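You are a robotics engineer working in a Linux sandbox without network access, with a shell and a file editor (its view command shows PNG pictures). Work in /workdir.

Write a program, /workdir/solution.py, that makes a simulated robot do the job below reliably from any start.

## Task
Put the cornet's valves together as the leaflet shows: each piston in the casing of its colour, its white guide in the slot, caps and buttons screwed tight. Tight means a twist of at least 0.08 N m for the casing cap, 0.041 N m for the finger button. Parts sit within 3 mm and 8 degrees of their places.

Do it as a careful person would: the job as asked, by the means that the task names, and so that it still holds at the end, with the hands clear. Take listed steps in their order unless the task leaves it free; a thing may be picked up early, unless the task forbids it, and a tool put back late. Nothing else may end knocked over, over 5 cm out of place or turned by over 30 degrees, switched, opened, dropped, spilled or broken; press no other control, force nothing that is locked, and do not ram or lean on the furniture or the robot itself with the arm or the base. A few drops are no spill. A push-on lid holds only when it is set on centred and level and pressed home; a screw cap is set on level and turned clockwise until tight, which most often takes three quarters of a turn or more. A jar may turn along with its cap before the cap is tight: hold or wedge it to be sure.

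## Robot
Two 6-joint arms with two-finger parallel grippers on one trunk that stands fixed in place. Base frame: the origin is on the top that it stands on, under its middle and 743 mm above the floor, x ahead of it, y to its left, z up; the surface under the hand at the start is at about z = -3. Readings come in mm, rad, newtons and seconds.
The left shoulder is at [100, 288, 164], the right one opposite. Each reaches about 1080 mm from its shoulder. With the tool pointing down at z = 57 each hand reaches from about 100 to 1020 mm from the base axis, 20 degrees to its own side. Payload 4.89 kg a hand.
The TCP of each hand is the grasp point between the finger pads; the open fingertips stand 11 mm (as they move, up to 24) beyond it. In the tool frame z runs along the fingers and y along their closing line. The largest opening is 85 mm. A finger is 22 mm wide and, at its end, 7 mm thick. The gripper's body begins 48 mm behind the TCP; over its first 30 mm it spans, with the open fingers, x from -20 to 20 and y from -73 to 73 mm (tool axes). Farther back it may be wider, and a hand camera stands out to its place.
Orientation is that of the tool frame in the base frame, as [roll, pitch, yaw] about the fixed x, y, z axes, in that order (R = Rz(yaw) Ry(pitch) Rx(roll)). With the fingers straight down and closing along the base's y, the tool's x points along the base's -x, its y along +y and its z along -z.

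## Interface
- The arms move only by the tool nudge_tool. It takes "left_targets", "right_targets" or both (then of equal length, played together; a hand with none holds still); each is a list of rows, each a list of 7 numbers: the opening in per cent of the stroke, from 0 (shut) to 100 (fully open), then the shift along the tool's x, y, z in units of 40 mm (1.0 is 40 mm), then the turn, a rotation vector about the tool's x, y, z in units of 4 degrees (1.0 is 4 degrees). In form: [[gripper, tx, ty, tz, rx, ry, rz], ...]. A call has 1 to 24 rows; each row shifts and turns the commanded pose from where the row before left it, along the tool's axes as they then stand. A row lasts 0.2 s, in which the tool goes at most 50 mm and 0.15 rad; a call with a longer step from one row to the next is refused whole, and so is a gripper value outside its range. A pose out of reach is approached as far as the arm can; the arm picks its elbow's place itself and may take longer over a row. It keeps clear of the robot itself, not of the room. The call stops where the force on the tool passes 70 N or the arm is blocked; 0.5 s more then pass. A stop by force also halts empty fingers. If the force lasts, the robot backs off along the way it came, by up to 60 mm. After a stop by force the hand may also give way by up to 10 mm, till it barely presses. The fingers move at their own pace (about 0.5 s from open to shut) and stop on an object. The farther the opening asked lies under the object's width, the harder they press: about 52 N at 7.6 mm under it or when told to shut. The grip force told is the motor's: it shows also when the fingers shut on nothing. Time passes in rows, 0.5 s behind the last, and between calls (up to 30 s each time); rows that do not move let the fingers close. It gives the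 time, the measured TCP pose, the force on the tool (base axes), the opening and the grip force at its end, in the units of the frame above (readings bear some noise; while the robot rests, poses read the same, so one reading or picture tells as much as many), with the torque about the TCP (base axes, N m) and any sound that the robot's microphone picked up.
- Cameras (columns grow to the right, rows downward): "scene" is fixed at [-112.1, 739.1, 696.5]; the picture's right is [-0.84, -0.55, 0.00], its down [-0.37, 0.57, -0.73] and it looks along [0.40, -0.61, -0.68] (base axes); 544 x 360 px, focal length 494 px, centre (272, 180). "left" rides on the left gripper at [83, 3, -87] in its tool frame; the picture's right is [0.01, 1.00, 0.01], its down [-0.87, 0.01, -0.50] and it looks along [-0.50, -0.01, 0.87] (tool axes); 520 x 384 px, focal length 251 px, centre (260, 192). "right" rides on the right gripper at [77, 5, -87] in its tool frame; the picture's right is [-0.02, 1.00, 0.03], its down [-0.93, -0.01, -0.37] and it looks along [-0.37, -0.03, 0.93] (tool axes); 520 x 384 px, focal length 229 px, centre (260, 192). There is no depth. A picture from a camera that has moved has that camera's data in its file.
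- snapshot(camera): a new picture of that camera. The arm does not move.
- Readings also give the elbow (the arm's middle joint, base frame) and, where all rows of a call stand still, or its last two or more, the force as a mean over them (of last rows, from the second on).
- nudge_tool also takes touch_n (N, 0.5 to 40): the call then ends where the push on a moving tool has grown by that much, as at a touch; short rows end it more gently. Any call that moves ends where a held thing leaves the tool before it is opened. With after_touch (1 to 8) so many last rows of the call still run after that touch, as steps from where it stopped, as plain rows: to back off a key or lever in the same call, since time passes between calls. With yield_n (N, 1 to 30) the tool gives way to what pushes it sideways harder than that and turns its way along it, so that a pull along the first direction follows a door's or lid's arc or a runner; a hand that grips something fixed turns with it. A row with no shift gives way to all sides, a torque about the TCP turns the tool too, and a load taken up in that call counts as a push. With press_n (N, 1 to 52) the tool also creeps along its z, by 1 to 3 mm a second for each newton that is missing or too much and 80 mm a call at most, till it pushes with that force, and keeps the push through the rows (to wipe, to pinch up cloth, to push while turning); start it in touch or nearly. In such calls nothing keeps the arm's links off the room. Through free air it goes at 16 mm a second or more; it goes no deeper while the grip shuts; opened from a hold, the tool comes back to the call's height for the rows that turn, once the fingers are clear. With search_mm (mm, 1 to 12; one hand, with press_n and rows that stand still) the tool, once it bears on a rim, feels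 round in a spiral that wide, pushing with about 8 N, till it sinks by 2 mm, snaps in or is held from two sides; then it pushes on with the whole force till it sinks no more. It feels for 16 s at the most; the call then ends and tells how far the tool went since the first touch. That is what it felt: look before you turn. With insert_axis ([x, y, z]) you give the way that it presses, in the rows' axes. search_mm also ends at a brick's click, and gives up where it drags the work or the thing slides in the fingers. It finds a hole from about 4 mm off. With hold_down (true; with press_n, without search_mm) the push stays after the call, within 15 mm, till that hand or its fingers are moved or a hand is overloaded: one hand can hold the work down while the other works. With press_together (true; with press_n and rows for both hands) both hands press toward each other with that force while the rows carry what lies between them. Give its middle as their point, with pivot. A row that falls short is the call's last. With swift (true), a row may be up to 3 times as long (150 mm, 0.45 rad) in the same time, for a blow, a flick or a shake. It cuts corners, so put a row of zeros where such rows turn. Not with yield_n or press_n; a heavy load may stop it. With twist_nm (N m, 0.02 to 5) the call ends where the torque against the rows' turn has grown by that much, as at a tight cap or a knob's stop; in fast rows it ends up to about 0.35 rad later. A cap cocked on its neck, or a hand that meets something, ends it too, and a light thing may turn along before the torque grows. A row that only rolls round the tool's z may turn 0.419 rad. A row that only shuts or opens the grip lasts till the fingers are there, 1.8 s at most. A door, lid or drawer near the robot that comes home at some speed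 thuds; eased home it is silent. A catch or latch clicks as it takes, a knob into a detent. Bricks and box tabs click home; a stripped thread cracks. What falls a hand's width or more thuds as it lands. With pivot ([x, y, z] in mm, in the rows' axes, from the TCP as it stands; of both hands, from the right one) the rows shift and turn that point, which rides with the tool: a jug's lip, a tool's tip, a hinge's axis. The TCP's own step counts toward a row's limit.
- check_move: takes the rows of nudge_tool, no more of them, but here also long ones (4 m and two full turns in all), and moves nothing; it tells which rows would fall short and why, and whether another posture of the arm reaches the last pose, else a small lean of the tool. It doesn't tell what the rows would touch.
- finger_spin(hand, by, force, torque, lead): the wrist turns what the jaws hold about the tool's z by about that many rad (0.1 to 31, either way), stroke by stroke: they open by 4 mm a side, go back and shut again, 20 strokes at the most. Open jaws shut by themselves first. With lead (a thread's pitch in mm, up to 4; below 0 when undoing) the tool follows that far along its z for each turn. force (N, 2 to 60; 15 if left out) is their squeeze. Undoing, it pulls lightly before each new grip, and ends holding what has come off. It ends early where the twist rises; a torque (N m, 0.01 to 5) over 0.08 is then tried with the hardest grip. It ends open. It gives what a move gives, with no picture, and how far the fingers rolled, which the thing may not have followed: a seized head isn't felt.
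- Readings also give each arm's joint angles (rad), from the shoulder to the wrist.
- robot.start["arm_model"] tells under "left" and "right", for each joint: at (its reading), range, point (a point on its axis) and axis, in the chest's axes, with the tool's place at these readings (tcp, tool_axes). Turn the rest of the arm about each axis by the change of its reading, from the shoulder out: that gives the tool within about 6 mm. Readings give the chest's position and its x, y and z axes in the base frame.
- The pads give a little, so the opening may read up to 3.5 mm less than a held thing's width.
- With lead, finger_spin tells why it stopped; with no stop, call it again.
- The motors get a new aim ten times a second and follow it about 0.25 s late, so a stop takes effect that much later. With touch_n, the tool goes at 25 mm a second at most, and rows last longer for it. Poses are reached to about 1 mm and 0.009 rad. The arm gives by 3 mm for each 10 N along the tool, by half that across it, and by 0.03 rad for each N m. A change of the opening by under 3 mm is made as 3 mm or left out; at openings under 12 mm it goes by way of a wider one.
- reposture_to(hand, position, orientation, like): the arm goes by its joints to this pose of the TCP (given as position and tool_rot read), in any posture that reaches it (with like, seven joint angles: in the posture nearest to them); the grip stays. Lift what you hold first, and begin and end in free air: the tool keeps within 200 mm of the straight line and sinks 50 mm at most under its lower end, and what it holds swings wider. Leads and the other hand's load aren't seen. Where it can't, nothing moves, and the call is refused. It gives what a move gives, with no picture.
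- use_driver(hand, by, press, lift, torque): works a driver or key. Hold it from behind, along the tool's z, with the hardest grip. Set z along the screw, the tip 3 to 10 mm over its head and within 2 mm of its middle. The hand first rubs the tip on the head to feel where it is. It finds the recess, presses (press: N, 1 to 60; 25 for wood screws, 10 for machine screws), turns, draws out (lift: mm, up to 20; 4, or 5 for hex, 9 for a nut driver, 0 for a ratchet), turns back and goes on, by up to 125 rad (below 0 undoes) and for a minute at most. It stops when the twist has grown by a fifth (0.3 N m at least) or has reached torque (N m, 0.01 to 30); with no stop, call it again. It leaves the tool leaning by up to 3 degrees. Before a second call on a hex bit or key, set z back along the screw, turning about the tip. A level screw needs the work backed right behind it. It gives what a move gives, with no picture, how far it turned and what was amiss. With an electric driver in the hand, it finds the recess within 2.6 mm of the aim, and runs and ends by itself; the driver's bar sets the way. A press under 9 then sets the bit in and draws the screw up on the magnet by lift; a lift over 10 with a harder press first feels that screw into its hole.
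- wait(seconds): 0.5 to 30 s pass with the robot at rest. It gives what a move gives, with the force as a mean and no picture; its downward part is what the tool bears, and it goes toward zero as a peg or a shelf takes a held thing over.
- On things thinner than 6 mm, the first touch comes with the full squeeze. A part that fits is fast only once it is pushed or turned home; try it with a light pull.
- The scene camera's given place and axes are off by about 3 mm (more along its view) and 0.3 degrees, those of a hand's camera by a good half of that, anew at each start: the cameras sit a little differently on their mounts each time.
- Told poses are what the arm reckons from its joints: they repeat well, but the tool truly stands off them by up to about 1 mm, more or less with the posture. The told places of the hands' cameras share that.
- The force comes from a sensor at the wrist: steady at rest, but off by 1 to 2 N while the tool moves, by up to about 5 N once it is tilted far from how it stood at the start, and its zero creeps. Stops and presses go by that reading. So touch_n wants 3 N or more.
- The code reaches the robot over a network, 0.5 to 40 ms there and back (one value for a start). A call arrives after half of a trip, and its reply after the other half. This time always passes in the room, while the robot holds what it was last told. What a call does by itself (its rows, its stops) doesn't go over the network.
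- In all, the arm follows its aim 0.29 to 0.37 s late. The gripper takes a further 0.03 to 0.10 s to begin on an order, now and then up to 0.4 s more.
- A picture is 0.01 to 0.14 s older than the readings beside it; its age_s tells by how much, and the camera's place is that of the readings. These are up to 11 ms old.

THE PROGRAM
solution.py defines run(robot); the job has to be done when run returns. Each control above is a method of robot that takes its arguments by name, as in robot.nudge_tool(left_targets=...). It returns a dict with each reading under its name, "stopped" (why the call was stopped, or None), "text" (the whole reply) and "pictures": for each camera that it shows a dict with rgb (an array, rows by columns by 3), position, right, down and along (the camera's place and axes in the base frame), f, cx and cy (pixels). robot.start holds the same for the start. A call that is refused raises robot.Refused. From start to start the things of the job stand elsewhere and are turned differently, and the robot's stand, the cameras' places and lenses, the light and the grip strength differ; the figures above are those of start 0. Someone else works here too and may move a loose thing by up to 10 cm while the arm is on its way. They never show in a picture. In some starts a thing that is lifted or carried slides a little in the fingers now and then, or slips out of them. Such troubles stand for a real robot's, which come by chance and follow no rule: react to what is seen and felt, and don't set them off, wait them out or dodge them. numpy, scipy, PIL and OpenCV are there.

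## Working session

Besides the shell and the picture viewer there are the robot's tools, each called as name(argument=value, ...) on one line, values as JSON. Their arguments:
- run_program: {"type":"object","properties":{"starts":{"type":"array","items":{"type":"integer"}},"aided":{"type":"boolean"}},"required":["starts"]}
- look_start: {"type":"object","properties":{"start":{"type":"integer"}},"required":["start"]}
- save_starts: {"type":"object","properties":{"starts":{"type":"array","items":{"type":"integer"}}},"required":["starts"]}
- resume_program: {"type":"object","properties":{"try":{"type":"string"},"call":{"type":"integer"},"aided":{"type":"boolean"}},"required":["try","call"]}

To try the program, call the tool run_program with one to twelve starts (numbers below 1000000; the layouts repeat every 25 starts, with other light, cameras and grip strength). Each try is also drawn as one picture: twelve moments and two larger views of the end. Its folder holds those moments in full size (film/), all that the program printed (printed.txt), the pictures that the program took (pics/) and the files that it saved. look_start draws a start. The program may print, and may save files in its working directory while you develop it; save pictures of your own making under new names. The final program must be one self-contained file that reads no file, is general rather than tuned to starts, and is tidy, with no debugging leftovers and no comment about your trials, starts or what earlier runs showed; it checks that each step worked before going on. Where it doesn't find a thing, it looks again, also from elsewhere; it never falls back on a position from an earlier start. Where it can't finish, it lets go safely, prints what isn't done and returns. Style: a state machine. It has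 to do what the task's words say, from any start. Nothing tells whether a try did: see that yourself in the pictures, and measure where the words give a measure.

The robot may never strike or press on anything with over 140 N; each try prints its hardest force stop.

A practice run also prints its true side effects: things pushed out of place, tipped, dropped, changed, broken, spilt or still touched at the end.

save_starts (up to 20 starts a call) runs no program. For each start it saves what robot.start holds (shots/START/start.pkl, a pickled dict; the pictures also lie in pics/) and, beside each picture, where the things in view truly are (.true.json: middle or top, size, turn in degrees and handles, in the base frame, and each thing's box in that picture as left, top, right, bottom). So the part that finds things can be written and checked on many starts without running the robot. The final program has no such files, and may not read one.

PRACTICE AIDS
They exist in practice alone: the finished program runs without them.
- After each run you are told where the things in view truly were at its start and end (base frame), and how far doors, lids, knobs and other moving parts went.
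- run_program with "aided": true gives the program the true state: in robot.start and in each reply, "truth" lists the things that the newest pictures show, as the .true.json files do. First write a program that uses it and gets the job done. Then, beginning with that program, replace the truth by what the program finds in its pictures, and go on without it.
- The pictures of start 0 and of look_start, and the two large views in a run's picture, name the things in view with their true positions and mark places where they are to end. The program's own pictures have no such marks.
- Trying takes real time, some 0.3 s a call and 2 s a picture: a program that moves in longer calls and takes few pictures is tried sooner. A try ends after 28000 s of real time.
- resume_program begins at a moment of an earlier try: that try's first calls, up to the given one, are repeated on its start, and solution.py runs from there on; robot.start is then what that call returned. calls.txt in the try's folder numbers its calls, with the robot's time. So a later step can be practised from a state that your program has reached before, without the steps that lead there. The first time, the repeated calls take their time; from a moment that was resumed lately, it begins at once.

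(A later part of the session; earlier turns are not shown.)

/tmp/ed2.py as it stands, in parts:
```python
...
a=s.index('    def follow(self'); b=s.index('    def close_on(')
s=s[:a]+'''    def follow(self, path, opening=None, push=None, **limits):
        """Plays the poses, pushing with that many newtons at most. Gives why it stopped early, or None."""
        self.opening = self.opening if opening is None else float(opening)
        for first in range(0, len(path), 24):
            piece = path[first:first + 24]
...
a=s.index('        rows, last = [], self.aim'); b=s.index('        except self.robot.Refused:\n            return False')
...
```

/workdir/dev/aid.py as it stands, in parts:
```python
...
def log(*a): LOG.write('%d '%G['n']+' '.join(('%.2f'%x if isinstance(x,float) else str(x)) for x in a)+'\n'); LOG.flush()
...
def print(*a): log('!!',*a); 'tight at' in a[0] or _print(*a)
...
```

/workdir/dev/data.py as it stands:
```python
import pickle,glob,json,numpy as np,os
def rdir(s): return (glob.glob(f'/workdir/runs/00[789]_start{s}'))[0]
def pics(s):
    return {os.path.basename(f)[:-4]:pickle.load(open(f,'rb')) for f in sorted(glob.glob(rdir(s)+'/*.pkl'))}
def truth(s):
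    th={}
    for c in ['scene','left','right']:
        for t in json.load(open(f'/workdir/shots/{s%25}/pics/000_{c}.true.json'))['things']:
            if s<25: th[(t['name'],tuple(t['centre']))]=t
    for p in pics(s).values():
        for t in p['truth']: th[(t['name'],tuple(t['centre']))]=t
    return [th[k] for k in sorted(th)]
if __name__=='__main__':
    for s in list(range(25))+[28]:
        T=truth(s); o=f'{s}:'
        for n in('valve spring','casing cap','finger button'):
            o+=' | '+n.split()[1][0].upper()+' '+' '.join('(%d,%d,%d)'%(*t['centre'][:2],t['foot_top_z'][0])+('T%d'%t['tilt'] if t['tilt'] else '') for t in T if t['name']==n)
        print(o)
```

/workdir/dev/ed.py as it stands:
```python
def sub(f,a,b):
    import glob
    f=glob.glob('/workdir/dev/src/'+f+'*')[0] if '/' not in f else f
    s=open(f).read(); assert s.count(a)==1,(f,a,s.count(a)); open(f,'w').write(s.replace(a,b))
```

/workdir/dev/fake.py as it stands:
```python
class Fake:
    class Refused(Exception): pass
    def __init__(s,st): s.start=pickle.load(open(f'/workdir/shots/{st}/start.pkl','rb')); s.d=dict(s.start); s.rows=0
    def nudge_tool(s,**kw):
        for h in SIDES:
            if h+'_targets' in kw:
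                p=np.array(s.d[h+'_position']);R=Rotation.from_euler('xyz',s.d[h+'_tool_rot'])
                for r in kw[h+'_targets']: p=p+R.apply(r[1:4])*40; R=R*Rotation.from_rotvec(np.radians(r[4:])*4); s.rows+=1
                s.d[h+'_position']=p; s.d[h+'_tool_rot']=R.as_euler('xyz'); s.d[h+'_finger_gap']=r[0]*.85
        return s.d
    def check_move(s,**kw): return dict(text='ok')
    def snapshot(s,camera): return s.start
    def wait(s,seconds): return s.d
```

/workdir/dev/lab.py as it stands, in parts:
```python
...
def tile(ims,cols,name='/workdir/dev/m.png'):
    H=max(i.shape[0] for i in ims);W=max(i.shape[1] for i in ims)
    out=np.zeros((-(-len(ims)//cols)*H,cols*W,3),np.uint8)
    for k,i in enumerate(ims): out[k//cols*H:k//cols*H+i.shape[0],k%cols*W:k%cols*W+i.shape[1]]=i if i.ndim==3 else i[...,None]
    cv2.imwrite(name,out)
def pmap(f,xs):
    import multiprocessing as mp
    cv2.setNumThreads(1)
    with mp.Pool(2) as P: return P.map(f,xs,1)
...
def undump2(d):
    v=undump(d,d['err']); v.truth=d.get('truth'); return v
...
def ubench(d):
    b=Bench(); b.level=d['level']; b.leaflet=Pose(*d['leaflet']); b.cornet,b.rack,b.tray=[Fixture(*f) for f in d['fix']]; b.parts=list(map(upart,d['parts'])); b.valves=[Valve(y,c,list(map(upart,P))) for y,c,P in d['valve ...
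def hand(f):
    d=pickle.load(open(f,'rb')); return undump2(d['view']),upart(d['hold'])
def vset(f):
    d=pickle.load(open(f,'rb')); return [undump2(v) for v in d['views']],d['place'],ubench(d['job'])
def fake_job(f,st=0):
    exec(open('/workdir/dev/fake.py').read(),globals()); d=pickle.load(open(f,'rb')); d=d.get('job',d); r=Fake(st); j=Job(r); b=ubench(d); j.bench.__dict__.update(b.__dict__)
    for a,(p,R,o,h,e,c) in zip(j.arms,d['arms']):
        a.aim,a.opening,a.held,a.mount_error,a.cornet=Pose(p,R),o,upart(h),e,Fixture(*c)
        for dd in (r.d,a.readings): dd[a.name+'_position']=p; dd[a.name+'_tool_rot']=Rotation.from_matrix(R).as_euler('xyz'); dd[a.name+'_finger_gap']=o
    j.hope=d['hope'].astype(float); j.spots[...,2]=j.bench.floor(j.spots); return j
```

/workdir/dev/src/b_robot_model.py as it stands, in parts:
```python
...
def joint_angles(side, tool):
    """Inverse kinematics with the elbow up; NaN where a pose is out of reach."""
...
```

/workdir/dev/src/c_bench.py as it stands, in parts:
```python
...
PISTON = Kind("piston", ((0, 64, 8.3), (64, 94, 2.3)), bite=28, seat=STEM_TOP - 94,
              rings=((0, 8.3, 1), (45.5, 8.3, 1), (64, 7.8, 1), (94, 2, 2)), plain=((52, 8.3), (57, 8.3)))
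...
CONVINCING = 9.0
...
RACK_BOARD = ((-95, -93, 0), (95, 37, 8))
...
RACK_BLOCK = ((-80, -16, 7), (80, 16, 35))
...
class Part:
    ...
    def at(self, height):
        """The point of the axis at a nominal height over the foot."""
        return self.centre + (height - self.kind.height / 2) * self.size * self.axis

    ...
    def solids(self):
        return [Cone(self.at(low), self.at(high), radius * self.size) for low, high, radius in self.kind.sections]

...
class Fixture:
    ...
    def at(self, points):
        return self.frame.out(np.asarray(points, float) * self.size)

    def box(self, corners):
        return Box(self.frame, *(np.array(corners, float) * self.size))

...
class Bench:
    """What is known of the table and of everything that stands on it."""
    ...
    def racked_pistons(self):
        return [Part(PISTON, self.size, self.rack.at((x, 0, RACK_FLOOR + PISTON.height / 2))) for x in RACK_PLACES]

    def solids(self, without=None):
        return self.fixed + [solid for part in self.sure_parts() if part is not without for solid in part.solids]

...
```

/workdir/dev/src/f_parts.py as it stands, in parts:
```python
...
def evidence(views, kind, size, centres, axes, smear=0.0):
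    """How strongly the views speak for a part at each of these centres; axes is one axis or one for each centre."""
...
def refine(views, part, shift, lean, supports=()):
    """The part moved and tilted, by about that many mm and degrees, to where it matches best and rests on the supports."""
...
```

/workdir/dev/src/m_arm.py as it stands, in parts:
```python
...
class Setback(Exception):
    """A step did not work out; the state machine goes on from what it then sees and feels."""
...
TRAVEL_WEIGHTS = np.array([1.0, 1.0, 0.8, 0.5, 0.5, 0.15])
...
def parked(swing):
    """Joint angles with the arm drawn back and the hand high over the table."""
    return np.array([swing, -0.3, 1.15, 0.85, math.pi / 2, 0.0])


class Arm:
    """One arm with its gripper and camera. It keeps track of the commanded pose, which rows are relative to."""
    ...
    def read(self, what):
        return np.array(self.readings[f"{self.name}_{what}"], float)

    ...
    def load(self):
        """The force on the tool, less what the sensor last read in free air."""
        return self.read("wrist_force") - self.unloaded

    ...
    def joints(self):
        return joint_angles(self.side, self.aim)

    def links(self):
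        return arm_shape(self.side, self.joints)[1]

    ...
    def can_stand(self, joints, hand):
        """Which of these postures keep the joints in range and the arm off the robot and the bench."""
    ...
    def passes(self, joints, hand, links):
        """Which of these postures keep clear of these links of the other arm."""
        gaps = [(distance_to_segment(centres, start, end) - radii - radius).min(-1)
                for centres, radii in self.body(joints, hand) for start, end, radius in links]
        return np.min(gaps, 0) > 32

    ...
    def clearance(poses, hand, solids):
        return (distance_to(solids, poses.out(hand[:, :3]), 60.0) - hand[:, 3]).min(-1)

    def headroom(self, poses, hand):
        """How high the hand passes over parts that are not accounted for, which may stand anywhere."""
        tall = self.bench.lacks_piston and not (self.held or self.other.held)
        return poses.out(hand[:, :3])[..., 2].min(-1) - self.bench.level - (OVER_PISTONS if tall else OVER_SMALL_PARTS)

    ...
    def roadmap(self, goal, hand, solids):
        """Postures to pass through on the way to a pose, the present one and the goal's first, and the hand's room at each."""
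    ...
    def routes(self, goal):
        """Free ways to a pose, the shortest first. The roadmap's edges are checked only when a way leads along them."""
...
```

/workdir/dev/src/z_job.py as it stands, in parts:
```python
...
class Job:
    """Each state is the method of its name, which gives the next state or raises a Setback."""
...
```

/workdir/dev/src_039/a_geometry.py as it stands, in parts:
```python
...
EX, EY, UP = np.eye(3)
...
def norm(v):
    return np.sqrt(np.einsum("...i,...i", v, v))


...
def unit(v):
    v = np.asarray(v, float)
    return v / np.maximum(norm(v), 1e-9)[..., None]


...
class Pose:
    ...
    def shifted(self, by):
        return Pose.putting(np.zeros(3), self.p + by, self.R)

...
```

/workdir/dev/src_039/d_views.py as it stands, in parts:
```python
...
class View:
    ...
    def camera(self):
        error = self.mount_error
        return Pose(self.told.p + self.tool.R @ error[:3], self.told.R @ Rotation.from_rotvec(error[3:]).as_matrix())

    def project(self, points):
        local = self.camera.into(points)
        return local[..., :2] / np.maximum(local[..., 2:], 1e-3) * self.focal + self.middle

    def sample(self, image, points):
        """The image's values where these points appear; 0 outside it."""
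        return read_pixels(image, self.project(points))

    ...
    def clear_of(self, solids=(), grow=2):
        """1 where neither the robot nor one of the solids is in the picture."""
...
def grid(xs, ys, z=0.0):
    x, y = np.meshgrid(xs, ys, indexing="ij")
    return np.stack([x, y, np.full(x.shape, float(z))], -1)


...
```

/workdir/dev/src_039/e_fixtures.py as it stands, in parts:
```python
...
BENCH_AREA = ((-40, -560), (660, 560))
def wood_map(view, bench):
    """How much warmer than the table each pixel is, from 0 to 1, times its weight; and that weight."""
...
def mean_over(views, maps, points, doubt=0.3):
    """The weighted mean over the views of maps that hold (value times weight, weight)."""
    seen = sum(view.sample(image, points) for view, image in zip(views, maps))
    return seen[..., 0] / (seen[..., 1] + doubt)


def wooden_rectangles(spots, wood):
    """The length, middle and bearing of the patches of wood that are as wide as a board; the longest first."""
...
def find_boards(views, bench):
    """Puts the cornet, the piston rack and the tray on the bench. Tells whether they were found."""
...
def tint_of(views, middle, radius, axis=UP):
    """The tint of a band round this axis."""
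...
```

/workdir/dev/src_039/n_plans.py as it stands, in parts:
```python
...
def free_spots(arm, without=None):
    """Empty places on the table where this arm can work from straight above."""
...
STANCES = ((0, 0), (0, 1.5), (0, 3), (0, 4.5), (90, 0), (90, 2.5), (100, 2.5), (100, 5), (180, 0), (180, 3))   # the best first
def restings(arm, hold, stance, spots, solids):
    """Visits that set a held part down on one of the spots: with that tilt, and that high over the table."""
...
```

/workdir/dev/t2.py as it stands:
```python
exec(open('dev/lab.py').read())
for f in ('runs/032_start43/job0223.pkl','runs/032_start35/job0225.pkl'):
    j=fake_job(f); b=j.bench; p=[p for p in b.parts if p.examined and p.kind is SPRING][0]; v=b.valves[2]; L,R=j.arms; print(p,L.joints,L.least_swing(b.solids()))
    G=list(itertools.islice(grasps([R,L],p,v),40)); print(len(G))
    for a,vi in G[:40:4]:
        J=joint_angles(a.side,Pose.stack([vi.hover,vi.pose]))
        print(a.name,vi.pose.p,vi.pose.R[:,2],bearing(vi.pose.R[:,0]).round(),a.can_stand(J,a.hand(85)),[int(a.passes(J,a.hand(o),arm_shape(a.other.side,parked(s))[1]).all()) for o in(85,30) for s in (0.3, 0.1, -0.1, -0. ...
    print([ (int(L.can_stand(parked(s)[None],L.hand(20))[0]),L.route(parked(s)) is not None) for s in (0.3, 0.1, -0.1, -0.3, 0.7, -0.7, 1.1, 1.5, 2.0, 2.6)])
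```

```bash
cd /workdir && sed -n '143,173p' dev/src/e_fixtures.py; cat > dev/t.py <<'E'
exec(open('dev/lab.py').read())
for n in('0306','0345','0364'):
    V,place,b=vset(f'runs/041_start25/views{n}.pkl')
    for v in V: print(n,v.tool.p.round(),[(t['name'][:4],t['centre'],t['tilt']) for t in v.truth if 'blue pis' in t['name']])
O=[undump2(d) for d in pickle.load(open('runs/041_start25/overview.pkl','rb')).values()]
print(b.rack,b.cornet,b.tray)
b0=Bench(); b0.leaflet=b.leaflet
maps=[wood_map(v,b0) for v in O]; spots=grid(*(np.arange(low, high, 3) for low, high in zip(*BENCH_AREA)), 3); wood=mean_over(O,maps,spots)
for lim in(.77,.7): print([(round(l),m.round(),round(y)) for l,m,y in wooden_rectangles(spots,wood>lim)])
im=cv2.resize((wood*255).astype(np.uint8),None,fx=1.5,fy=1.5)
ims=[im]
for v in O[7:9]+O[4:5]:
    i=v.rgb[...,::-1].copy()
    for bx in (b.rack.box(RACK_BOARD),b.rack.box(RACK_BLOCK)):
        for p in v.project(bx.hull): cv2.circle(i,tuple(map(int,p)),2,(255,0,255),-1)
    ims.append(i)
tile(ims,2)
E
OMP_NUM_THREADS=1 python3 dev/t.py
```

```text
def wood_map(view, bench):
    """How much warmer than the table each pixel is, from 0 to 1, times its weight; and that weight."""
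    clear = view.clear_of(bench.uprights())
    spots = grid(*(np.arange(low, high, 12) for low, high in zip(*BENCH_AREA)), bench.level)
    warmth = view.tint @ np.float32([1, 0.25])
    on_table = view.sample(warmth, spots)[view.sample(clear, spots) > 0.99]
    if len(on_table) < 50:
        return np.zeros((*clear.shape, 2), np.float32)
    limit = max(np.median(on_table) + 0.1, 0.04)
    return np.dstack([np.clip((warmth - limit) / 0.1 + 0.5, 0, 1) * clear, clear])


def mean_over(views, maps, points, doubt=0.3):
    """The weighted mean over the views of maps that hold (value times weight, weight)."""
    seen = sum(view.sample(image, points) for view, image in zip(views, maps))
    return seen[..., 0] / (seen[..., 1] + doubt)


def wooden_rectangles(spots, wood):
    """The length, middle and bearing of the patches of wood that are as wide as a board; the longest first."""
    wood = ndimage.binary_fill_holes(cv2.morphologyEx(wood.astype(np.uint8), cv2.MORPH_OPEN, disc(1)))
    cores, count = ndimage.label(cv2.erode(wood.astype(np.uint8), disc(10), borderValue=0))
    found = []
    for label in range(1, count + 1):
        corners = cv2.boxPoints(cv2.minAreaRect(spots[cores == label][:, :2].astype(np.float32))).astype(float)
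        short, long = sorted((corners[1] - corners[0], corners[2] - corners[1]), key=norm)
        if 30 < norm(short) < 110 and 80 < norm(long) < 360:
            found.append((norm(long) + 63, np.r_[corners.mean(0), 0], float(bearing(long))))
    return sorted(found, key=lambda rectangle: -rectangle[0])


0306 [218. 416. 130.] [('blue', [211.0, 409.0, 61.0], 0)]
0306 [225. 381. 136.] [('blue', [211.0, 409.0, 61.0], 0)]
0306 [243. 416. 144.] [('blue', [211.0, 409.0, 61.0], 0)]
0306 [142. 297. 229.] [('blue', [211.0, 409.0, 61.0], 0)]
0345 [263. 417. 128.] [('blue', [240.0, 417.0, 85.0], 0)]
0345 [299. 424. 122.] [('blue', [240.0, 417.0, 85.0], 0)]
0345 [277. 409. 129.] [('blue', [240.0, 417.0, 85.0], 0)]
0345 [269. 409. 129.] [('blue', [240.0, 417.0, 85.0], 0)]
0364 [159. 292. 159.] [('blue', [108.0, 324.0, 7.0], 90)]
0364 [228. 381. 158.] [('blue', [108.0, 324.0, 7.0], 90)]
0364 [ 48. 277. 158.] [('blue', [108.0, 324.0, 7.0], 90)]
0364 [ 86. 272. 159.] [('blue', [108.0, 324.0, 7.0], 90)]
Fixture(origin=array([273.26, 416.46,  -3.21]), yaw=np.float64(-6.444874073564957), size=np.float64(1.0879018888262801)) Fixture(origin=array([194.53,  98.79,  -3.21]), yaw=np.float64(-6.6501564940676365), size=np.float64(1.0879018888262801)) Fixture(origin=array([ 203.66, -194.15,   -3.21]), yaw=np.float64(-6.682387934310116), size=1.0)
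[(395, array([196.,  99.,   0.]), 83), (207, array([268., 372.,   0.]), -7)]
[(398, array([196.,  99.,   0.]), 83), (209, array([268., 372.,   0.]), -7), (193, array([ 205., -194.,    0.]), -7)]
```

View /workdir/dev/m.png

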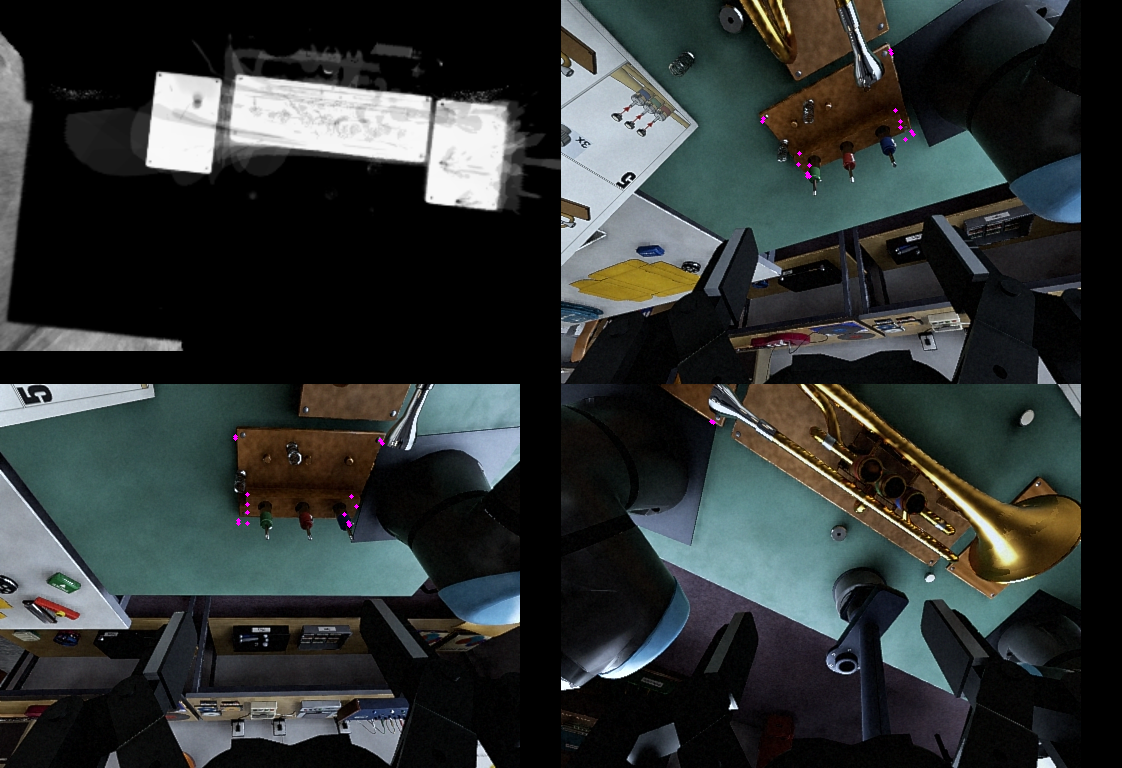

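```bash
cd /workdir && sed -n '1,77p' dev/src/d_views.py; cat > dev/t_rack.py <<'E'
exec(open('dev/lab.py').read())
def fit_rack(views,bench):
    places=np.array([p.centre for p in bench.racked_pistons()])
    views=[v for v in views if v.sample(v.clear_of(),places).min()>.9]
    views=sorted(views,key=lambda v:norm(v.camera.p-places[1]))[:5]
    shifts=grid(*[np.arange(-21,22,1.5)]*2).reshape(-1,3)
    sc=sum(evidence(views,PISTON,bench.size,p+shifts,UP,1.0) for p in places); i=np.argmax(sc)
    return shifts[i],sc[i],sc[norm(shifts-shifts[i])>6].max(),len(views)
def one(d):
    J=sorted(glob.glob(d+'/job*.pkl'))
    if not J or not os.path.exists(d+'/overview.pkl'): return
    b=ubench(pickle.load(open(J[0],'rb'))); O=[undump2(x) for x in pickle.load(open(d+'/overview.pkl','rb')).values()]
    T={t['name']:np.array(t['centre']) for v in O for t in v.truth or [] if 'piston' in t['name']}
    e=np.mean(list(T.values()),0)-b.racked_pistons()[1].centre; s,a,a2,n=fit_rack(O,b)
    return '%s err %s -> %s sc %.0f/%.0f n%d'%(d[5:],e[:2].round(1),(e-s)[:2].round(1),a,a2,n)
print('\n'.join(x for x in pmap(one,sorted(glob.glob('runs/03[5-9]_*')+glob.glob('runs/04[1-9]_*'))) if x))
E
OMP_NUM_THREADS=1 python3 dev/t_rack.py
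```

```text
# ---------------------------------------------------------------------------------------- pictures

class View:
    """A picture of a hand camera. Its mount error is shared by all pictures of that camera."""

    def __init__(self, picture, tool, opening, mount_error, arms):
        self.rgb = np.ascontiguousarray(picture["rgb"], np.uint8)
        self.told = Pose(np.array(picture["position"], float), np.array([picture[key] for key in ("right", "down", "along")]).T)
        self.focal, self.middle = picture["f"], np.array([picture["cx"], picture["cy"]]) - 0.5
        self.tool, self.opening, self.mount_error, self.arms = tool, opening, mount_error, arms
        logs = np.log(self.rgb.astype(np.float32) + 12)
        self.shade = logs.mean(-1)
        self.tint = logs @ np.array([[0.707, 0.408], [-0.707, 0.408], [0, -0.816]], np.float32)

    def sharp_edges(self):
        colour = np.dstack([self.shade, 0.8 * blur(self.tint, 1)])
        tensor = edge_tensor(colour - 0.5 * blur(colour, 3), 0.6)
        strength = tensor[..., :1] + tensor[..., 2:]
        scale = strength ** 2 + (0.025 + 2.2 * np.percentile(strength[:200], 30)) ** 2
        uu, uv, vv = np.moveaxis(blur(tensor * strength / scale, 2), -1, 0)
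        tensor *= strength / (scale + 0.5 * blur(strength, 3)[..., None] ** 2)
        channels = np.dstack([tensor, uu + vv - np.hypot(uu - vv, 2 * uv), np.ones_like(uu)])
        return np.float16(channels * self.clear_of()[..., None])

    @functools.lru_cache(12)
    def edges(self, smear):
        """For each pixel: its edge as a tensor of strength 0 to 1, how tangled the edges round it are, and 1 if it is free."""
        return blur(self.sharp_edges, smear) if smear else np.float32(self.sharp_edges)

    @property
    def camera(self):
        error = self.mount_error
        return Pose(self.told.p + self.tool.R @ error[:3], self.told.R @ Rotation.from_rotvec(error[3:]).as_matrix())

    def project(self, points):
        local = self.camera.into(points)
        return local[..., :2] / np.maximum(local[..., 2:], 1e-3) * self.focal + self.middle

    def sample(self, image, points):
        """The image's values where these points appear; 0 outside it."""
        return read_pixels(image, self.project(points))

    def read_edges(self, edges, points, ways):
        """At each point: the strength of the edge along its way, that of any edge, and the map's other channels."""
        camera = self.camera
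        x, y, z = np.moveaxis(camera.into(points), -1, 0).astype(np.float32)
        a, b, c = np.moveaxis(ways @ camera.R, -1, 0).astype(np.float32)
        u, v = a * z - x * c, b * z - y * c
        pixels = np.stack([x, y], -1) * (self.focal / np.maximum(z, 1))[..., None] + np.float32(self.middle)
        uu, uv, vv, *others = np.moveaxis(read_pixels(edges, pixels), -1, 0)
        return (uu * v * v - 2 * uv * u * v + vv * u * u) / (u * u + v * v + 1e-6), uu + vv, *others

    def covered(self, hulls, grow):
        """The pixels that convex things cover."""
        mask, camera = np.zeros(self.rgb.shape[:2], np.uint8), self.camera
        for hull in hulls:
            local = camera.into(hull)
            front, back = local[local[:, 2] > 8], local[local[:, 2] <= 8, None]
            if len(front):
                cut = front + (back - front) * (front[:, 2:] - 8) / (front[:, 2:] - back[..., 2:])
                local = np.r_[front, cut.reshape(-1, 3)]
                outline = cv2.convexHull(np.rint(local[:, :2] / local[:, 2:] * self.focal + self.middle).astype(np.int32))
                cv2.fillConvexPoly(mask, outline, 1)
        return cv2.dilate(mask, disc(grow)) > 0

    def clear_of(self, solids=(), grow=2):
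        """1 where neither the robot nor one of the solids is in the picture."""
        corners = np.array(list(itertools.product((-0.8, 0.8), repeat=3)))
        hand = [self.tool.out((piece[:, None, :3] + piece[:, None, 3:] * corners).reshape(-1, 3))
                for piece in finger_pieces(self.opening) + [HAND_BODY[:3]]]
        robot = self.covered(hand + [link.hull for link in self.arms], 5)
        return (~robot & ~self.covered([solid.hull for solid in solids], grow)).astype(np.float32)


035_start30 err [-0.8 -0.6] -> [-0.8  0.9] sc 39/-59 n5
035_start31 err [-0.4 -1.2] -> [-0.4  0.3] sc 43/-72 n5
035_start32 err [ 0.1 -0.4] -> [ 0.1 -0.4] sc 14/-73 n3
035_start33 err [-0.8 -0.1] -> [-0.8 -0.1] sc 9/-96 n5
035_start34 err [ 0.9 -1.8] -> [-0.6 -0.3] sc 18/-66 n3
035_start35 err [-1.6 -1. ] -> [-0.1  0.5] sc 19/-68 n4
035_start43 err [-0.4 -0.4] -> [-0.4 -0.4] sc 41/-97 n5
035_start52 err [-0.   0.1] -> [-0.   1.6] sc 18/-88 n4
035_start62 err [ 0.4 -1. ] -> [0.4 0.5] sc 32/-69 n4
038_start25 err [-1.2 -1.5] -> [-1.2 -1.5] sc 67/-64 n4
038_start36 err [-1.1 -0.9] -> [-1.1  0.6] sc 41/-58 n5
038_start38 err [-0.6 -1.7] -> [-0.6  1.3] sc 30/-70 n5
038_start40 err [-1.  -0.1] -> [-1.  -0.1] sc 34/-88 n5
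038_start41 err [-1.4 -1.5] -> [-1.4 -1.5] sc 20/-92 n5
038_start42 err [-0.9  0.3] -> [-0.9  0.3] sc 52/-77 n5
038_start46 err [-0.8 -1.9] -> [-0.8 -0.4] sc 9/-78 n5
038_start49 err [-0.2 -1.8] -> [-1.7 -0.3] sc -3/-79 n2
038_start53 err [-0.6 -0.4] -> [ 0.9 -0.4] sc 30/-81 n3
039_start25 err [-1.2 -1.1] -> [-1.2 -1.1] sc 59/-63 n4
039_start36 err [-1.4 -1.2] -> [-1.4  0.3] sc 43/-61 n5
039_start38 err [-0.9 -1.6] -> [-0.9 -0.1] sc 31/-89 n5
039_start44 err [-0.1  0.2] -> [-0.1 -1.3] sc 30/-86 n5
039_start47 err [-0.6  0.3] -> [-0.6  0.3] sc 32/-77 n5
039_start48 err [-1.1 -2.5] -> [-1.1 -1. ] sc 30/-79 n5
039_start49 err [-1.1 -1.4] -> [-1.1  1.6] sc 3/-75 n3
039_start53 err [-0.4 -0.6] -> [ 1.1 -0.6] sc 32/-65 n3
039_start71 err [-1.  -1.7] -> [-1.  -0.2] sc 17/-83 n5
041_start25 err [ -2.3 -14.8] -> [-0.8 -1.3] sc 69/-45 n4
041_start26 err [-0.8  0.1] -> [-0.8  0.1] sc 47/-91 n5
041_start38 err [-1.2 -1.5] -> [-1.2 -0. ] sc 32/-85 n5
041_start47 err [-0.9  0.5] -> [-0.9  0.5] sc 26/-75 n5
041_start53 err [-0.1 -0.4] -> [-0.1  1.1] sc 31/-53 n3
041_start56 err [ 0.  -0.1] -> [0.  1.4] sc 28/-58 n5
041_start59 err [ 0.2 -2.4] -> [0.2 0.6] sc 18/-47 n5
041_start60 err [-2.2 -2. ] -> [-0.7 -0.5] sc 30/-62 n4
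041_start87 err [-0.5 -0.7] -> [1.  0.8] sc 10/-50 n5
```

```bash
cd /workdir && cat > dev/t.py <<'E'
from ed import sub
sub('f_','''def strongest(parts):''','''def fit_rack(views, bench):
    """Moves the rack to where its pistons match best. Tells whether they do."""
    places = np.array([piston.centre for piston in bench.racked_pistons()])
    views = sorted(views, key=lambda view: norm(view.camera.p - places[1]) / (view.sample(view.clear_of(), places).mean() + 0.01))[:4]
    shifts = grid(*[np.arange(-24, 25, 1.5)] * 2).reshape(-1, 3)
    scores = np.mean([evidence(views, PISTON, bench.size, place + shifts, UP, 1.0) for place in places], 0)
    shift = shifts[np.argmax(scores)]
    bench.rack = replace(bench.rack, origin=bench.rack.origin + shift)
    return scores.max() > scores[norm(shifts - shift) > 6].max() + CONVINCING


def strongest(parts):''')
sub('z_','if not leaflet or not find_boards(views, bench):','if not (leaflet and find_boards(views, bench) and fit_rack(views, bench)):')
sub('z_','''        for attempt in range(6):
            ways''','''        for attempt in range(5):
            ways''')
sub('z_','''        raise Setback("the piston's guide was not seen")
''','''        return piston       # it is then moved to where it can be seen from all sides
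''')
sub('z_','facing[best] > 0.93 - 0.15 * attempt','facing[best] > 0.93 - 0.07 * attempt')
E
cd dev && python3 t.py && cd .. && time OMP_NUM_THREADS=1 python3 dev/t_route.py '041_start25' 306; grep -h "piston piston" runs/03[89]_*/log.txt runs/041_*/log.txt | sed 's/.* g\(-*[0-9]*\) |.*Y\(.*\)/\1 \2/' | awk '{d=($1-($2-90)+540)%360-180; printf "%d ", d}'
```

```text
041_start25 306 piston T0 r 1/13 400X 93/41 | 62/19 5s 
1 cases
2 1 2 -1 -3 1 1 -1 -2 2 1 5 1 0 5 2 -1 1 1 -1 2 4 88 3 5 0 1 1 5 1 -1 3 -2 0 0 4 -2 3 -2 2 3 0 -1 0 -1 4 -6 1 5 1 2 -1 2 2 0 -2 1 -1 -109 -3 -4 1 1 1 14 -5 2 5 0 -1 2 0 0 0 -4 2 1 1 -1 -1 4 6 4 0 -2 1 0 3 -2 0 0 
real	0m6.056s
user	0m6.019s
sys	0m0.031s
```

```bash
cd /workdir && grep "^31[0-9] " runs/041_start25/raw.txt | cut -c1-100; cat > dev/t.py <<'E'
exec(open('dev/lab.py').read())
Arm.grips=lambda a,p:True; Job.check_piston_in_hand=lambda j:None
j=fake_job('runs/041_start25/job0328.pkl'); b=j.bench; a=j.arm=j.arms[1]; v,h=hand('runs/041_start25/hand0324.pkl'); a.held=h; a.opening=.5; a.readings['right_finger_gap']=4.8
b.parts=[p for p in b.parts if not(p.kind is PISTON and p.colour)]
print(a.joints,a.other.joints); H=a.hand(a.gap,h); print(a.can_stand(a.joints[None],H),a.passes(a.joints[None],H,a.other.links()),a.clearance(a.aim,H,b.solids()),a.headroom(a.aim,H))
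sp=free_spots(a); print(sp)
for vis in itertools.islice(restings(a,h,STANCES[0],sp,b.solids()),3):
    t0=time.time(); N,M=a.roadmap(vis.hover,H,b.solids()); r=next(a.routes(vis.hover),None); print(N[1],len(N),r is not None and len(r),time.time()-t0)
print(N[np.argsort(norm((N-N[0])*TRAVEL_WEIGHTS))[:8]])
for rise in(10,30,70,130,200):
    J=joint_angles(-1,a.aim.shifted(rise*UP))[None]; print(rise,J,a.can_stand(J,H),[a.passes(J,H,[l])[0]*1 for l in a.other.links()])
E
OMP_NUM_THREADS=1 python3 dev/t.py
```

```text
310 {'right_targets': 24} [417.6, 220.3, 257.9] [2.988, 0.025, -1.457] [0.0, -0.5, 0.5] [0.09, -0.02
311 {'right_targets': 14} [201.5, 406.9, 127.7] [3.14, 0.351, 0.262] [-0.1, -0.7, 0.6] [0.11, -0.07,
314 {'right_targets': 3} [201.8, 406.8, 127.8] [-3.141, 0.351, 0.26] [0.0, -1.1, 0.7] [0.15, -0.07, 
316 {'right_targets': 12} [210.9, 409.6, 197.8] [-3.139, 0.002, -0.522] [0.3, -0.1, 0.2] [0.01, 0.05
317 {'right_targets': 24, 'touch_n': 4.0} [211.0, 409.6, 126.0] [-3.139, 0.002, -0.522] [0.6, -0.1, 
318 {'right_targets': 7, 'touch_n': 3.7} [211.5, 409.0, 105.3] [-3.138, 0.002, -0.522] [0.6, 0.0, 0.
319 {'right_targets': 3} [211.3, 408.9, 106.1] [-3.141, -0.006, -0.522] [0.5, -0.2, 2.2] [0.01, 0.1,
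[ 1.23  0.94  0.57  1.51  1.57 -1.39] [ 0.3  -0.3   1.15  0.85  1.57 -0.  ]
[ True] [ True] 19.0 46.51349522093659
[array([ 500.  , -260.  ,   -3.21]), array([ 500.  , -360.  ,   -3.21]), array([320.  ,  20.  ,  -3.21])]
[ 0.06  0.04  2.09  2.13  1.57 -0.73] 55 False 2.284226894378662
[ 0.06  0.04  2.09  2.13  1.58 -0.99] 54 False 2.3900983333587646
[ 0.06  0.04  2.09  2.12  1.57 -0.46] 56 False 2.2011494636535645
[[ 1.23  0.94  0.57  1.51  1.57 -1.39]
 [ 1.21  0.93  0.55  1.48  1.52 -1.51]
 [ 1.25  0.91  0.57  1.53  1.66 -1.36]
 [ 1.2   0.9   0.57  1.48  1.45 -1.33]
 [ 1.23  0.95  0.47  1.42  1.57 -1.39]
 [ 1.26  0.8   0.76  1.7   1.64 -1.42]
 [ 1.22  0.67  1.05  2.1   1.53 -1.3 ]
 [ 1.21  0.58  1.23  2.39  1.51 -1.68]]
10 [[ 1.23  0.94  0.54  1.48  1.57 -1.39]] [ True] [np.int64(1), np.int64(1), np.int64(1), np.int64(1), np.int64(1), np.int64(1), np.int64(1), np.int64(1), np.int64(1)]
30 [[ 1.23  0.95  0.47  1.42  1.57 -1.39]] [ True] [np.int64(1), np.int64(1), np.int64(1), np.int64(1), np.int64(1), np.int64(1), np.int64(1), np.int64(1), np.int64(1)]
70 [[ 1.23  1.01  0.24  1.25  1.57 -1.39]] [False] [np.int64(1), np.int64(1), np.int64(1), np.int64(1), np.int64(1), np.int64(1), np.int64(1), np.int64(1), np.int64(0)]
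130 [[ 1.23   nan   nan   nan  1.57 -1.39]] [False] [np.int64(0), np.int64(0), np.int64(0), np.int64(0), np.int64(0), np.int64(0), np.int64(0), np.int64(0), np.int64(0)]
200 [[ 1.23   nan   nan   nan  1.57 -1.39]] [False] [np.int64(0), np.int64(0), np.int64(0), np.int64(0), np.int64(0), np.int64(0), np.int64(0), np.int64(0), np.int64(0)]
```

```bash
cd /workdir && cp dev/t.py dev/t2.py && cat > dev/t.py <<'E'
from ed import sub
sub('m_','np.array([swing, -0.3, 1.15, 0.85, math.pi / 2, 0.0])','np.array([swing, -0.38, 0.8, 0.42, math.pi / 2, 0.0])')
sub('n_','(joints - parked(0.6))','(joints - AT_EASE)')
sub('n_','OVER_THE_VALVES = 50.0\n','OVER_THE_VALVES = 50.0\nAT_EASE = np.array([0.6, -0.3, 1.15, 0.85, math.pi / 2, 0.0])      # joint angles\n')
E
cd dev && python3 t.py && cd .. && sed -i 's/^print(a.joints,a.other.joints); /a.other.aim=arm_shape(1,parked(.3))[0]; print(a.other.aim.p,[a.other.can_stand(parked(s)[None],a.hand(85))[0] for s in(.3,.7,1.1,1.5,2,2.6)]); /' dev/t2.py && OMP_NUM_THREADS=1 python3 dev/t2.py | head -6
```

```text
[118.04 261.78 674.61] [np.True_, np.True_, np.True_, np.True_, np.True_, np.True_]
[ True] [ True] 19.0 46.51349522093659
[array([ 500.  , -260.  ,   -3.21]), array([ 500.  , -360.  ,   -3.21]), array([320.  ,  20.  ,  -3.21])]
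[ 0.06  0.04  2.09  2.13  1.57 -0.73] 72 39 0.45331907272338867
[ 0.06  0.04  2.09  2.13  1.58 -0.99] 71 39 0.42171525955200195
[ 0.06  0.04  2.09  2.12  1.57 -0.46] 73 39 0.4164454936981201Traceback (most recent call last):
  File "/workdir/dev/t2.py", line 9, in <module>
    print(N[np.argsort(norm((N-N[0])*TRAVEL_WEIGHTS))[:8]])
    ~~~~~^^^^^^^^^^^^^^^^^^^^^^^^^^^^^^^^^^^^^^^^^^^^^^^^^^
BrokenPipeError: [Errno 32] Broken pipe
Exception ignored on flushing sys.stdout:
BrokenPipeError: [Errno 32] Broken pipe
```

```bash
cd /workdir && grep -h "CHOOSE piston" runs/041_start25/log.txt | sed 's/.*piston\[/[/' | sort | uniq -c | sort -k1 -n -r | awk '{$1="";printf "%s;",$0}' | cut -c1-2000; echo; cat > dev/t.py <<'E'
exec(open('dev/lab.py').read()); import re
cases=[]
for d in ['runs/041_start25','runs/039_start53','runs/039_start25','runs/041_start53']:
    st=None
    for l in open(d+'/log.txt'):
        w=l.split()
        if len(w)<3: continue
        if w[1]=='CHOOSE': pis='piston[' in l
        if w[1] in('EXAMINE','SEARCH'): st=w[1]
        if w[1]=='views' and st=='EXAMINE' and pis: cases.append((d,int(w[0])))
def one(c):
    V,place,b=vset('%s/views%04d.pkl'%c); g=min([p for p in b.parts if p.kind is PISTON],key=lambda p:norm(p.at(62)-place))
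    if len(V)<2: return
    p=refine(V,g,(2,2,1),2*bool(g.tilt)); T=[norm(p.centre-t['centre']) for v in V for t in v.truth if 'piston' in t['name']]+[999]
    t=[tint_of(V,p.at(h),8.3*p.size,p.axis) for h in(52,30)]
    if p.strength>3: print(c[0][5:],c[1],p.centre.round(),'T%d g%.0f s%.0f'%(p.tilt,g.strength,p.strength),'d%.0f'%min(T),t[0],'%.2f %.2f'%(norm(t[0]),(t[0]-t[1])@unit(t[0])))
pmap(one,cases)
E
OMP_NUM_THREADS=1 python3 dev/t.py | sort
```

```text
 [ -28.6 -514. 7.9] T90 s9; [231.4 302.8 16.4] T80 s12; [210.4 409.6 60.5] T0 s16 blue g-153; [266.6 402.4 55.9] T4 s10; [214.1 423.1 60.7] T0 s999; [-45.6 336.2 9.1] T101 s11; [-45.4 305.6 8.6] T101 s8; [ -25.7 -512.1 6.1] T90 s11; [658.7 -97.1 9.4] T101 s7; [332.4 409.8 60.7] T0 s999; [320. 20. 47.9] T0 s27; [282.7 446.1 16. ] T92 s8; [273.3 416.5 60.7] T0 s999; [263.2 294.3 7.3] T90 s20; [209.9 296.9 5.4] T89 s19; [199.9 301.7 7.8] T89 s15; [194.5 302.1 8.1] T89 s16; [184.2 429.5 25. ] T76 s13; [154.5 494.5 7. ] T90 s14; [154. 452.3 15.5] T78 s16; [125.1 -85.4 17.7] T89 s15; [110.7 324.1 5.7] T89 s20; [-36.5 452.6 6.3] T90 s20; [-36. 445.9 5.4] T92 s7; [-35.5 462.5 3.2] T90 s29; [-35.5 457.1 3.1] T90 s24; [-35. 454.8 2.4] T90 s22; [-34.9 462.3 2.4] T90 s27; [-34.8 460.4 2.6] T90 s25; [-34.8 447.2 1.9] T90 s22; [-34.7 459. 2.1] T90 s27; [-34.3 462.9 2.2] T90 s27; [-34.3 451.3 1.8] T93 s24; [-34.2 463. 2. ] T90 s27; [-34. 458.5 1.8] T90 s25; [-34. 455.1 1.5] T90 s23; [-34. 452. 1.5] T93 s22; [-34. 444.1 1.5] T90 s24; [-33.9 463.1 1.8] T90 s28; [-33.8 449. 1. ] T94 s23; [-33.8 444.1 0.7] T90 s22; [-33.7 459.6 1.6] T90 s28; [-33.7 447.6 1.3] T90 s25; [-33.6 459.9 1.1] T93 s24; [-33.5 453.7 1. ] T92 s25; [-33.5 446.8 0.7] T92 s24; [-33.5 445.1 0.8] T94 s24; [-33.3 460.4 1.3] T90 s27; [-33.2 448. 0.9] T93 s25; [-33.1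 451.4 0.8] T94 s23; [-24.3 324.8 8.4] T101 s12; [ 197.8 -551.4 13.8] T79 s21; [ 152.3 -509.3 8.7] T101 s11; [ 148.5 -101.4 5.6] T90 s8; [ 143.6 -417.5 30. ] T58 s7; [ 132.9 -315.5 4.7] T89 s8; [ 122.7 -525.2 4.6] T89 s13; [ -29.9 -513. 7.1] T90 s13; [ -29.8 -513.6 7.6] T90 s13; [ -29.4 -513.2 7. ] T90 s13; [ -25. -513. 7.7] T90 s13; [ 97.1 -563.8 29.8] T60 s12; [ 94.1 -541.2 4.7] T90 s16; [ 93.9 -209.3 14.9] T78 s8;

039_start25 344 [212. 409.  62.] T0 ginf s15 d1 [-0.18 -0.64] 0.67 0.76
039_start25 371 [213. 408.  63.] T0 ginf s14 d2 [-0.23 -0.59] 0.63 0.55
039_start25 418 [271. 402.  61.] T0 ginf s40 d1 [0.71 0.48] 0.85 0.45
039_start25 463 [330. 396.  60.] T0 ginf s41 d1 [-0.44  0.18] 0.48 0.51
039_start25 512 [ 500. -260.   48.] T0 g41 s73 d1 [-0.46  0.07] 0.46 0.21
039_start25 599 [212. 409.  60.] T0 g18 s29 d1 [-0.22 -0.67] 0.70 1.08
039_start25 651 [ 500. -260.   48.] T0 g29 s74 d1 [-0.33 -0.73] 0.80 0.63
039_start25 708 [ 488. -235.   48.] T0 g46 s75 d1 [-0.33 -0.73] 0.80 0.63
039_start53 257 [200. 398.  59.] T0 ginf s34 d1 [-0.3   0.29] 0.42 0.28
039_start53 306 [259. 394.  58.] T0 ginf s55 d1 [0.72 0.39] 0.82 0.35
039_start53 356 [318. 389.  59.] T0 ginf s60 d0 [-0.26 -0.49] 0.56 1.10
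039_start53 394 [ 500. -380.   46.] T0 g60 s84 d1 [-0.3  -0.54] 0.61 0.58
039_start53 456 [ 537. -331.    5.] T90 g56 s65 d1 [-0.28  0.18] 0.34 0.32
039_start53 489 [ 500. -300.   46.] T0 g65 s77 d2 [-0.33  0.22] 0.40 0.21
039_start53 547 [ 500. -299.   64.] T0 g77 s22 d18 [-0.31  0.19] 0.36 0.01
039_start53 594 [ 500. -299.   64.] T0 g22 s23 d18 [-0.28  0.18] 0.34 0.01
039_start53 786 [ 503. -296.   56.] T0 g23 s40 d10 [-0.32  0.21] 0.38 0.17
039_start53 832 [ 503. -295.   51.] T0 g40 s50 d5 [-0.33  0.22] 0.39 0.20
039_start53 879 [ 503. -295.   46.] T0 g50 s68 d2 [-0.32  0.21] 0.38 0.18
039_start53 928 [ 429. -261.   46.] T0 g60 s68 d1 [-0.32  0.21] 0.38 0.21
041_start25 1004 [ -29. -512.    8.] T89 g13 s14 d632 [-0.03 -0.18] 0.18 -0.03
041_start25 1016 [ -26. -515.    9.] T89 g13 s13 d633 [-0.04 -0.19] 0.19 -0.03
041_start25 1028 [ -29. -513.    7.] T92 g13 s12 d633 [-0.04 -0.18] 0.18 -0.04
041_start25 1044 [ -28. -514.    9.] T88 g13 s9 d633 [-0.05 -0.19] 0.20 -0.02
041_start25 1060 [ -27. -514.    9.] T89 g13 s11 d634 [-0.06 -0.2 ] 0.20 -0.01
041_start25 1295 [257. 297.  10.] T91 g20 s10 d133 [-0.07  0.  ] 0.07 -0.01
041_start25 1315 [264. 296.  10.] T93 g20 s8 d130 [-0.07 -0.01] 0.07 -0.01
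041_start25 1334 [194. 303.   8.] T80 g16 s10 d173 [-0.17 -0.08] 0.18 -0.00
041_start25 1355 [202. 299.   8.] T89 g16 s5 d169 [-0.16  0.  ] 0.16 0.02
041_start25 1407 [201. 303.  10.] T93 g15 s11 d167 [-0.16 -0.06] 0.17 -0.03
041_start25 1427 [205. 299.   7.] T86 g15 s6 d168 [-0.07  0.07] 0.10 -0.02
041_start25 1446 [658. -97.  10.] T98 g7 s7 d508 [-0.09 -0.09] 0.12 0.08
041_start25 1502 [-37. 453.   6.] T89 g7 s20 d375 [-0.08 -0.2 ] 0.21 0.03
041_start25 1518 [-35. 455.   2.] T90 g20 s22 d374 [-0.08 -0.18] 0.20 0.01
041_start25 1534 [-34. 455.   1.] T92 g22 s23 d374 [-0.07 -0.19] 0.20 0.01
041_start25 1550 [-34. 452.   1.] T93 g23 s22 d373 [-0.07 -0.19] 0.20 0.01
041_start25 1566 [-34. 460.   1.] T93 g22 s24 d374 [-0.08 -0.2 ] 0.22 0.03
041_start25 1582 [-34. 460.   2.] T91 g24 s28 d421 [-0.07 -0.19] 0.21 0.01
041_start25 1598 [-34. 463.   2.] T91 g28 s27 d423 [-0.07 -0.19] 0.20 0.00
041_start25 1614 [-34. 463.   2.] T91 g27 s27 d423 [-0.08 -0.18] 0.19 -0.02
041_start25 1630 [-35. 462.   3.] T89 g27 s29 d423 [-0.08 -0.19] 0.20 0.00
041_start25 1647 [-35. 460.   3.] T89 g29 s25 d375 [-0.08 -0.2 ] 0.21 0.03
041_start25 1663 [-34. 459.   2.] T92 g25 s25 d374 [-0.07 -0.19] 0.20 0.02
041_start25 1679 [-35. 462.   2.] T91 g25 s27 d375 [-0.05 -0.19] 0.20 0.02
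041_start25 1695 [-33. 460.   1.] T92 g27 s27 d421 [-0.08 -0.19] 0.20 0.01
041_start25 1711 [-34. 463.   2.] T91 g27 s28 d424 [-0.07 -0.19] 0.21 0.01
041_start25 1727 [-35. 459.   2.] T91 g28 s27 d421 [-0.07 -0.18] 0.20 -0.00
041_start25 1743 [-36. 457.   3.] T89 g27 s24 d375 [-0.07 -0.19] 0.20 0.01
041_start25 1759 [-33. 454.   1.] T92 g24 s25 d373 [-0.07 -0.19] 0.20 0.01
041_start25 1775 [-33. 451.   1.] T94 g25 s23 d372 [-0.06 -0.17] 0.18 0.00
041_start25 1791 [-34. 451.   2.] T93 g23 s24 d373 [-0.05 -0.17] 0.18 -0.00
041_start25 1807 [-33. 448.   1.] T93 g24 s25 d372 [-0.06 -0.19] 0.20 0.02
041_start25 1823 [-34. 449.   1.] T94 g25 s23 d372 [-0.07 -0.18] 0.20 0.01
041_start25 1839 [-34. 447.   1.] T92 g23 s24 d372 [-0.07 -0.19] 0.20 0.02
041_start25 1855 [-34. 445.   1.] T94 g24 s24 d372 [-0.07 -0.19] 0.21 0.03
041_start25 1871 [-34. 448.   1.] T92 g24 s25 d372 [-0.07 -0.2 ] 0.21 0.04
041_start25 1887 [-34. 444.   1.] T92 g25 s22 d372 [-0.09 -0.21] 0.23 0.03
041_start25 1903 [-35. 447.   2.] T91 g22 s22 d373 [-0.08 -0.19] 0.21 0.01
041_start25 1919 [-34. 444.   1.] T92 g22 s24 d372 [-0.07 -0.18] 0.19 0.01
041_start25 250 [211. 411.  58.] T0 ginf s11 d4 [ 0. -0.] 0.00 0.29
041_start25 285 [210. 411.  60.] T0 ginf s12 d3 [0. 0.] 0.00 0.00
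041_start25 306 [212. 409.  60.] T0 ginf s20 d1 [-0.17 -0.57] 0.60 0.64
041_start25 469 [ -29. -513.    7.] T88 g11 s10 d849 [-0.05 -0.19] 0.20 -0.02
041_start25 485 [ -28. -514.    8.] T90 g11 s9 d849 [-0.05 -0.19] 0.20 -0.02
041_start25 505 [109. 325.   6.] T89 g20 s27 d2 [-0.27 -0.67] 0.72 0.63
041_start25 544 [320.  19.  48.] T0 g27 s36 d1 [-0.29 -0.64] 0.70 0.67
041_start25 649 [207. 298.   5.] T82 g19 s14 d134 [0.04 0.19] 0.20 0.09
041_start25 672 [207. 297.   5.] T84 g19 s16 d134 [-0.01  0.11] 0.11 0.06
041_start25 697 [153. 492.   5.] T93 g14 s10 d158 [-0.08 -0.17] 0.19 -0.00
041_start25 716 [152. 493.   5.] T91 g14 s5 d159 [-0.09 -0.19] 0.21 -0.00
041_start25 809 [270. 402.  59.] T0 g10 s24 d2 [0.7  0.48] 0.85 0.43
041_start25 944 [ -30. -513.    8.] T92 g9 s13 d634 [-0.03 -0.17] 0.17 -0.04
041_start25 956 [ -29. -515.    9.] T88 g9 s12 d635 [-0.03 -0.17] 0.17 -0.05
041_start25 968 [ -30. -513.    7.] T90 g13 s13 d634 [-0.03 -0.17] 0.17 -0.04
041_start25 980 [ -29. -514.    9.] T88 g13 s14 d633 [-0.03 -0.18] 0.18 -0.04
041_start25 992 [ -26. -513.    7.] T92 g13 s14 d632 [-0.05 -0.19] 0.20 -0.03
041_start53 1018 [200. 399.  59.] T0 g34 s20 d0 [-0.24  0.21] 0.32 0.27
041_start53 1058 [200. 397.  60.] T0 g20 s18 d2 [-0.23  0.26] 0.34 0.09
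041_start53 1079 [200. 398.  59.] T0 g20 s25 d1 [-0.3   0.29] 0.41 0.32
041_start53 256 [200. 397.  60.] T0 ginf s15 d2 [-0.17  0.36] 0.40 0.09
041_start53 280 [201. 398.  59.] T0 ginf s34 d1 [-0.31  0.33] 0.45 0.35
041_start53 324 [259. 394.  59.] T0 ginf s41 d1 [0.68 0.4 ] 0.79 0.33
041_start53 377 [259. 394.  59.] T0 g18 s52 d1 [0.71 0.4 ] 0.81 0.36
041_start53 425 [318. 389.  59.] T0 ginf s56 d0 [-0.24 -0.49] 0.55 1.10
041_start53 469 [200. 397.  60.] T0 g25 s15 d2 [-0.29  0.33] 0.44 0.22
041_start53 489 [201. 398.  59.] T0 g25 s26 d1 [-0.29  0.31] 0.43 0.32
041_start53 535 [200. 398.  59.] T0 g23 s36 d1 [-0.29  0.26] 0.39 0.28
041_start53 576 [200. 398.  59.] T0 g36 s34 d1 [-0.29  0.26] 0.39 0.25
041_start53 617 [200. 398.  59.] T0 g34 s37 d1 [-0.29  0.24] 0.37 0.33
041_start53 658 [200. 398.  60.] T0 g37 s18 d1 [-0.23  0.2 ] 0.31 0.24
041_start53 678 [200. 398.  59.] T0 g37 s26 d1 [-0.31  0.31] 0.44 0.32
041_start53 723 [200. 398.  59.] T0 g27 s33 d1 [-0.3   0.23] 0.38 0.33
041_start53 763 [200. 397.  59.] T0 g33 s17 d2 [-0.1   0.41] 0.43 0.02
041_start53 784 [201. 398.  59.] T0 g33 s23 d1 [-0.3  0.3] 0.43 0.31
041_start53 831 [200. 399.  59.] T0 g21 s36 d0 [-0.3   0.31] 0.43 0.27
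041_start53 871 [200. 398.  61.] T0 g36 s14 d2 [-0.17  0.25] 0.30 0.09
041_start53 891 [200. 398.  59.] T0 g36 s27 d1 [-0.32  0.3 ] 0.44 0.35
041_start53 936 [200. 399.  59.] T0 g24 s37 d0 [-0.29  0.29] 0.41 0.20
041_start53 977 [200. 399.  59.] T0 g37 s34 d1 [-0.3   0.25] 0.39 0.31
```

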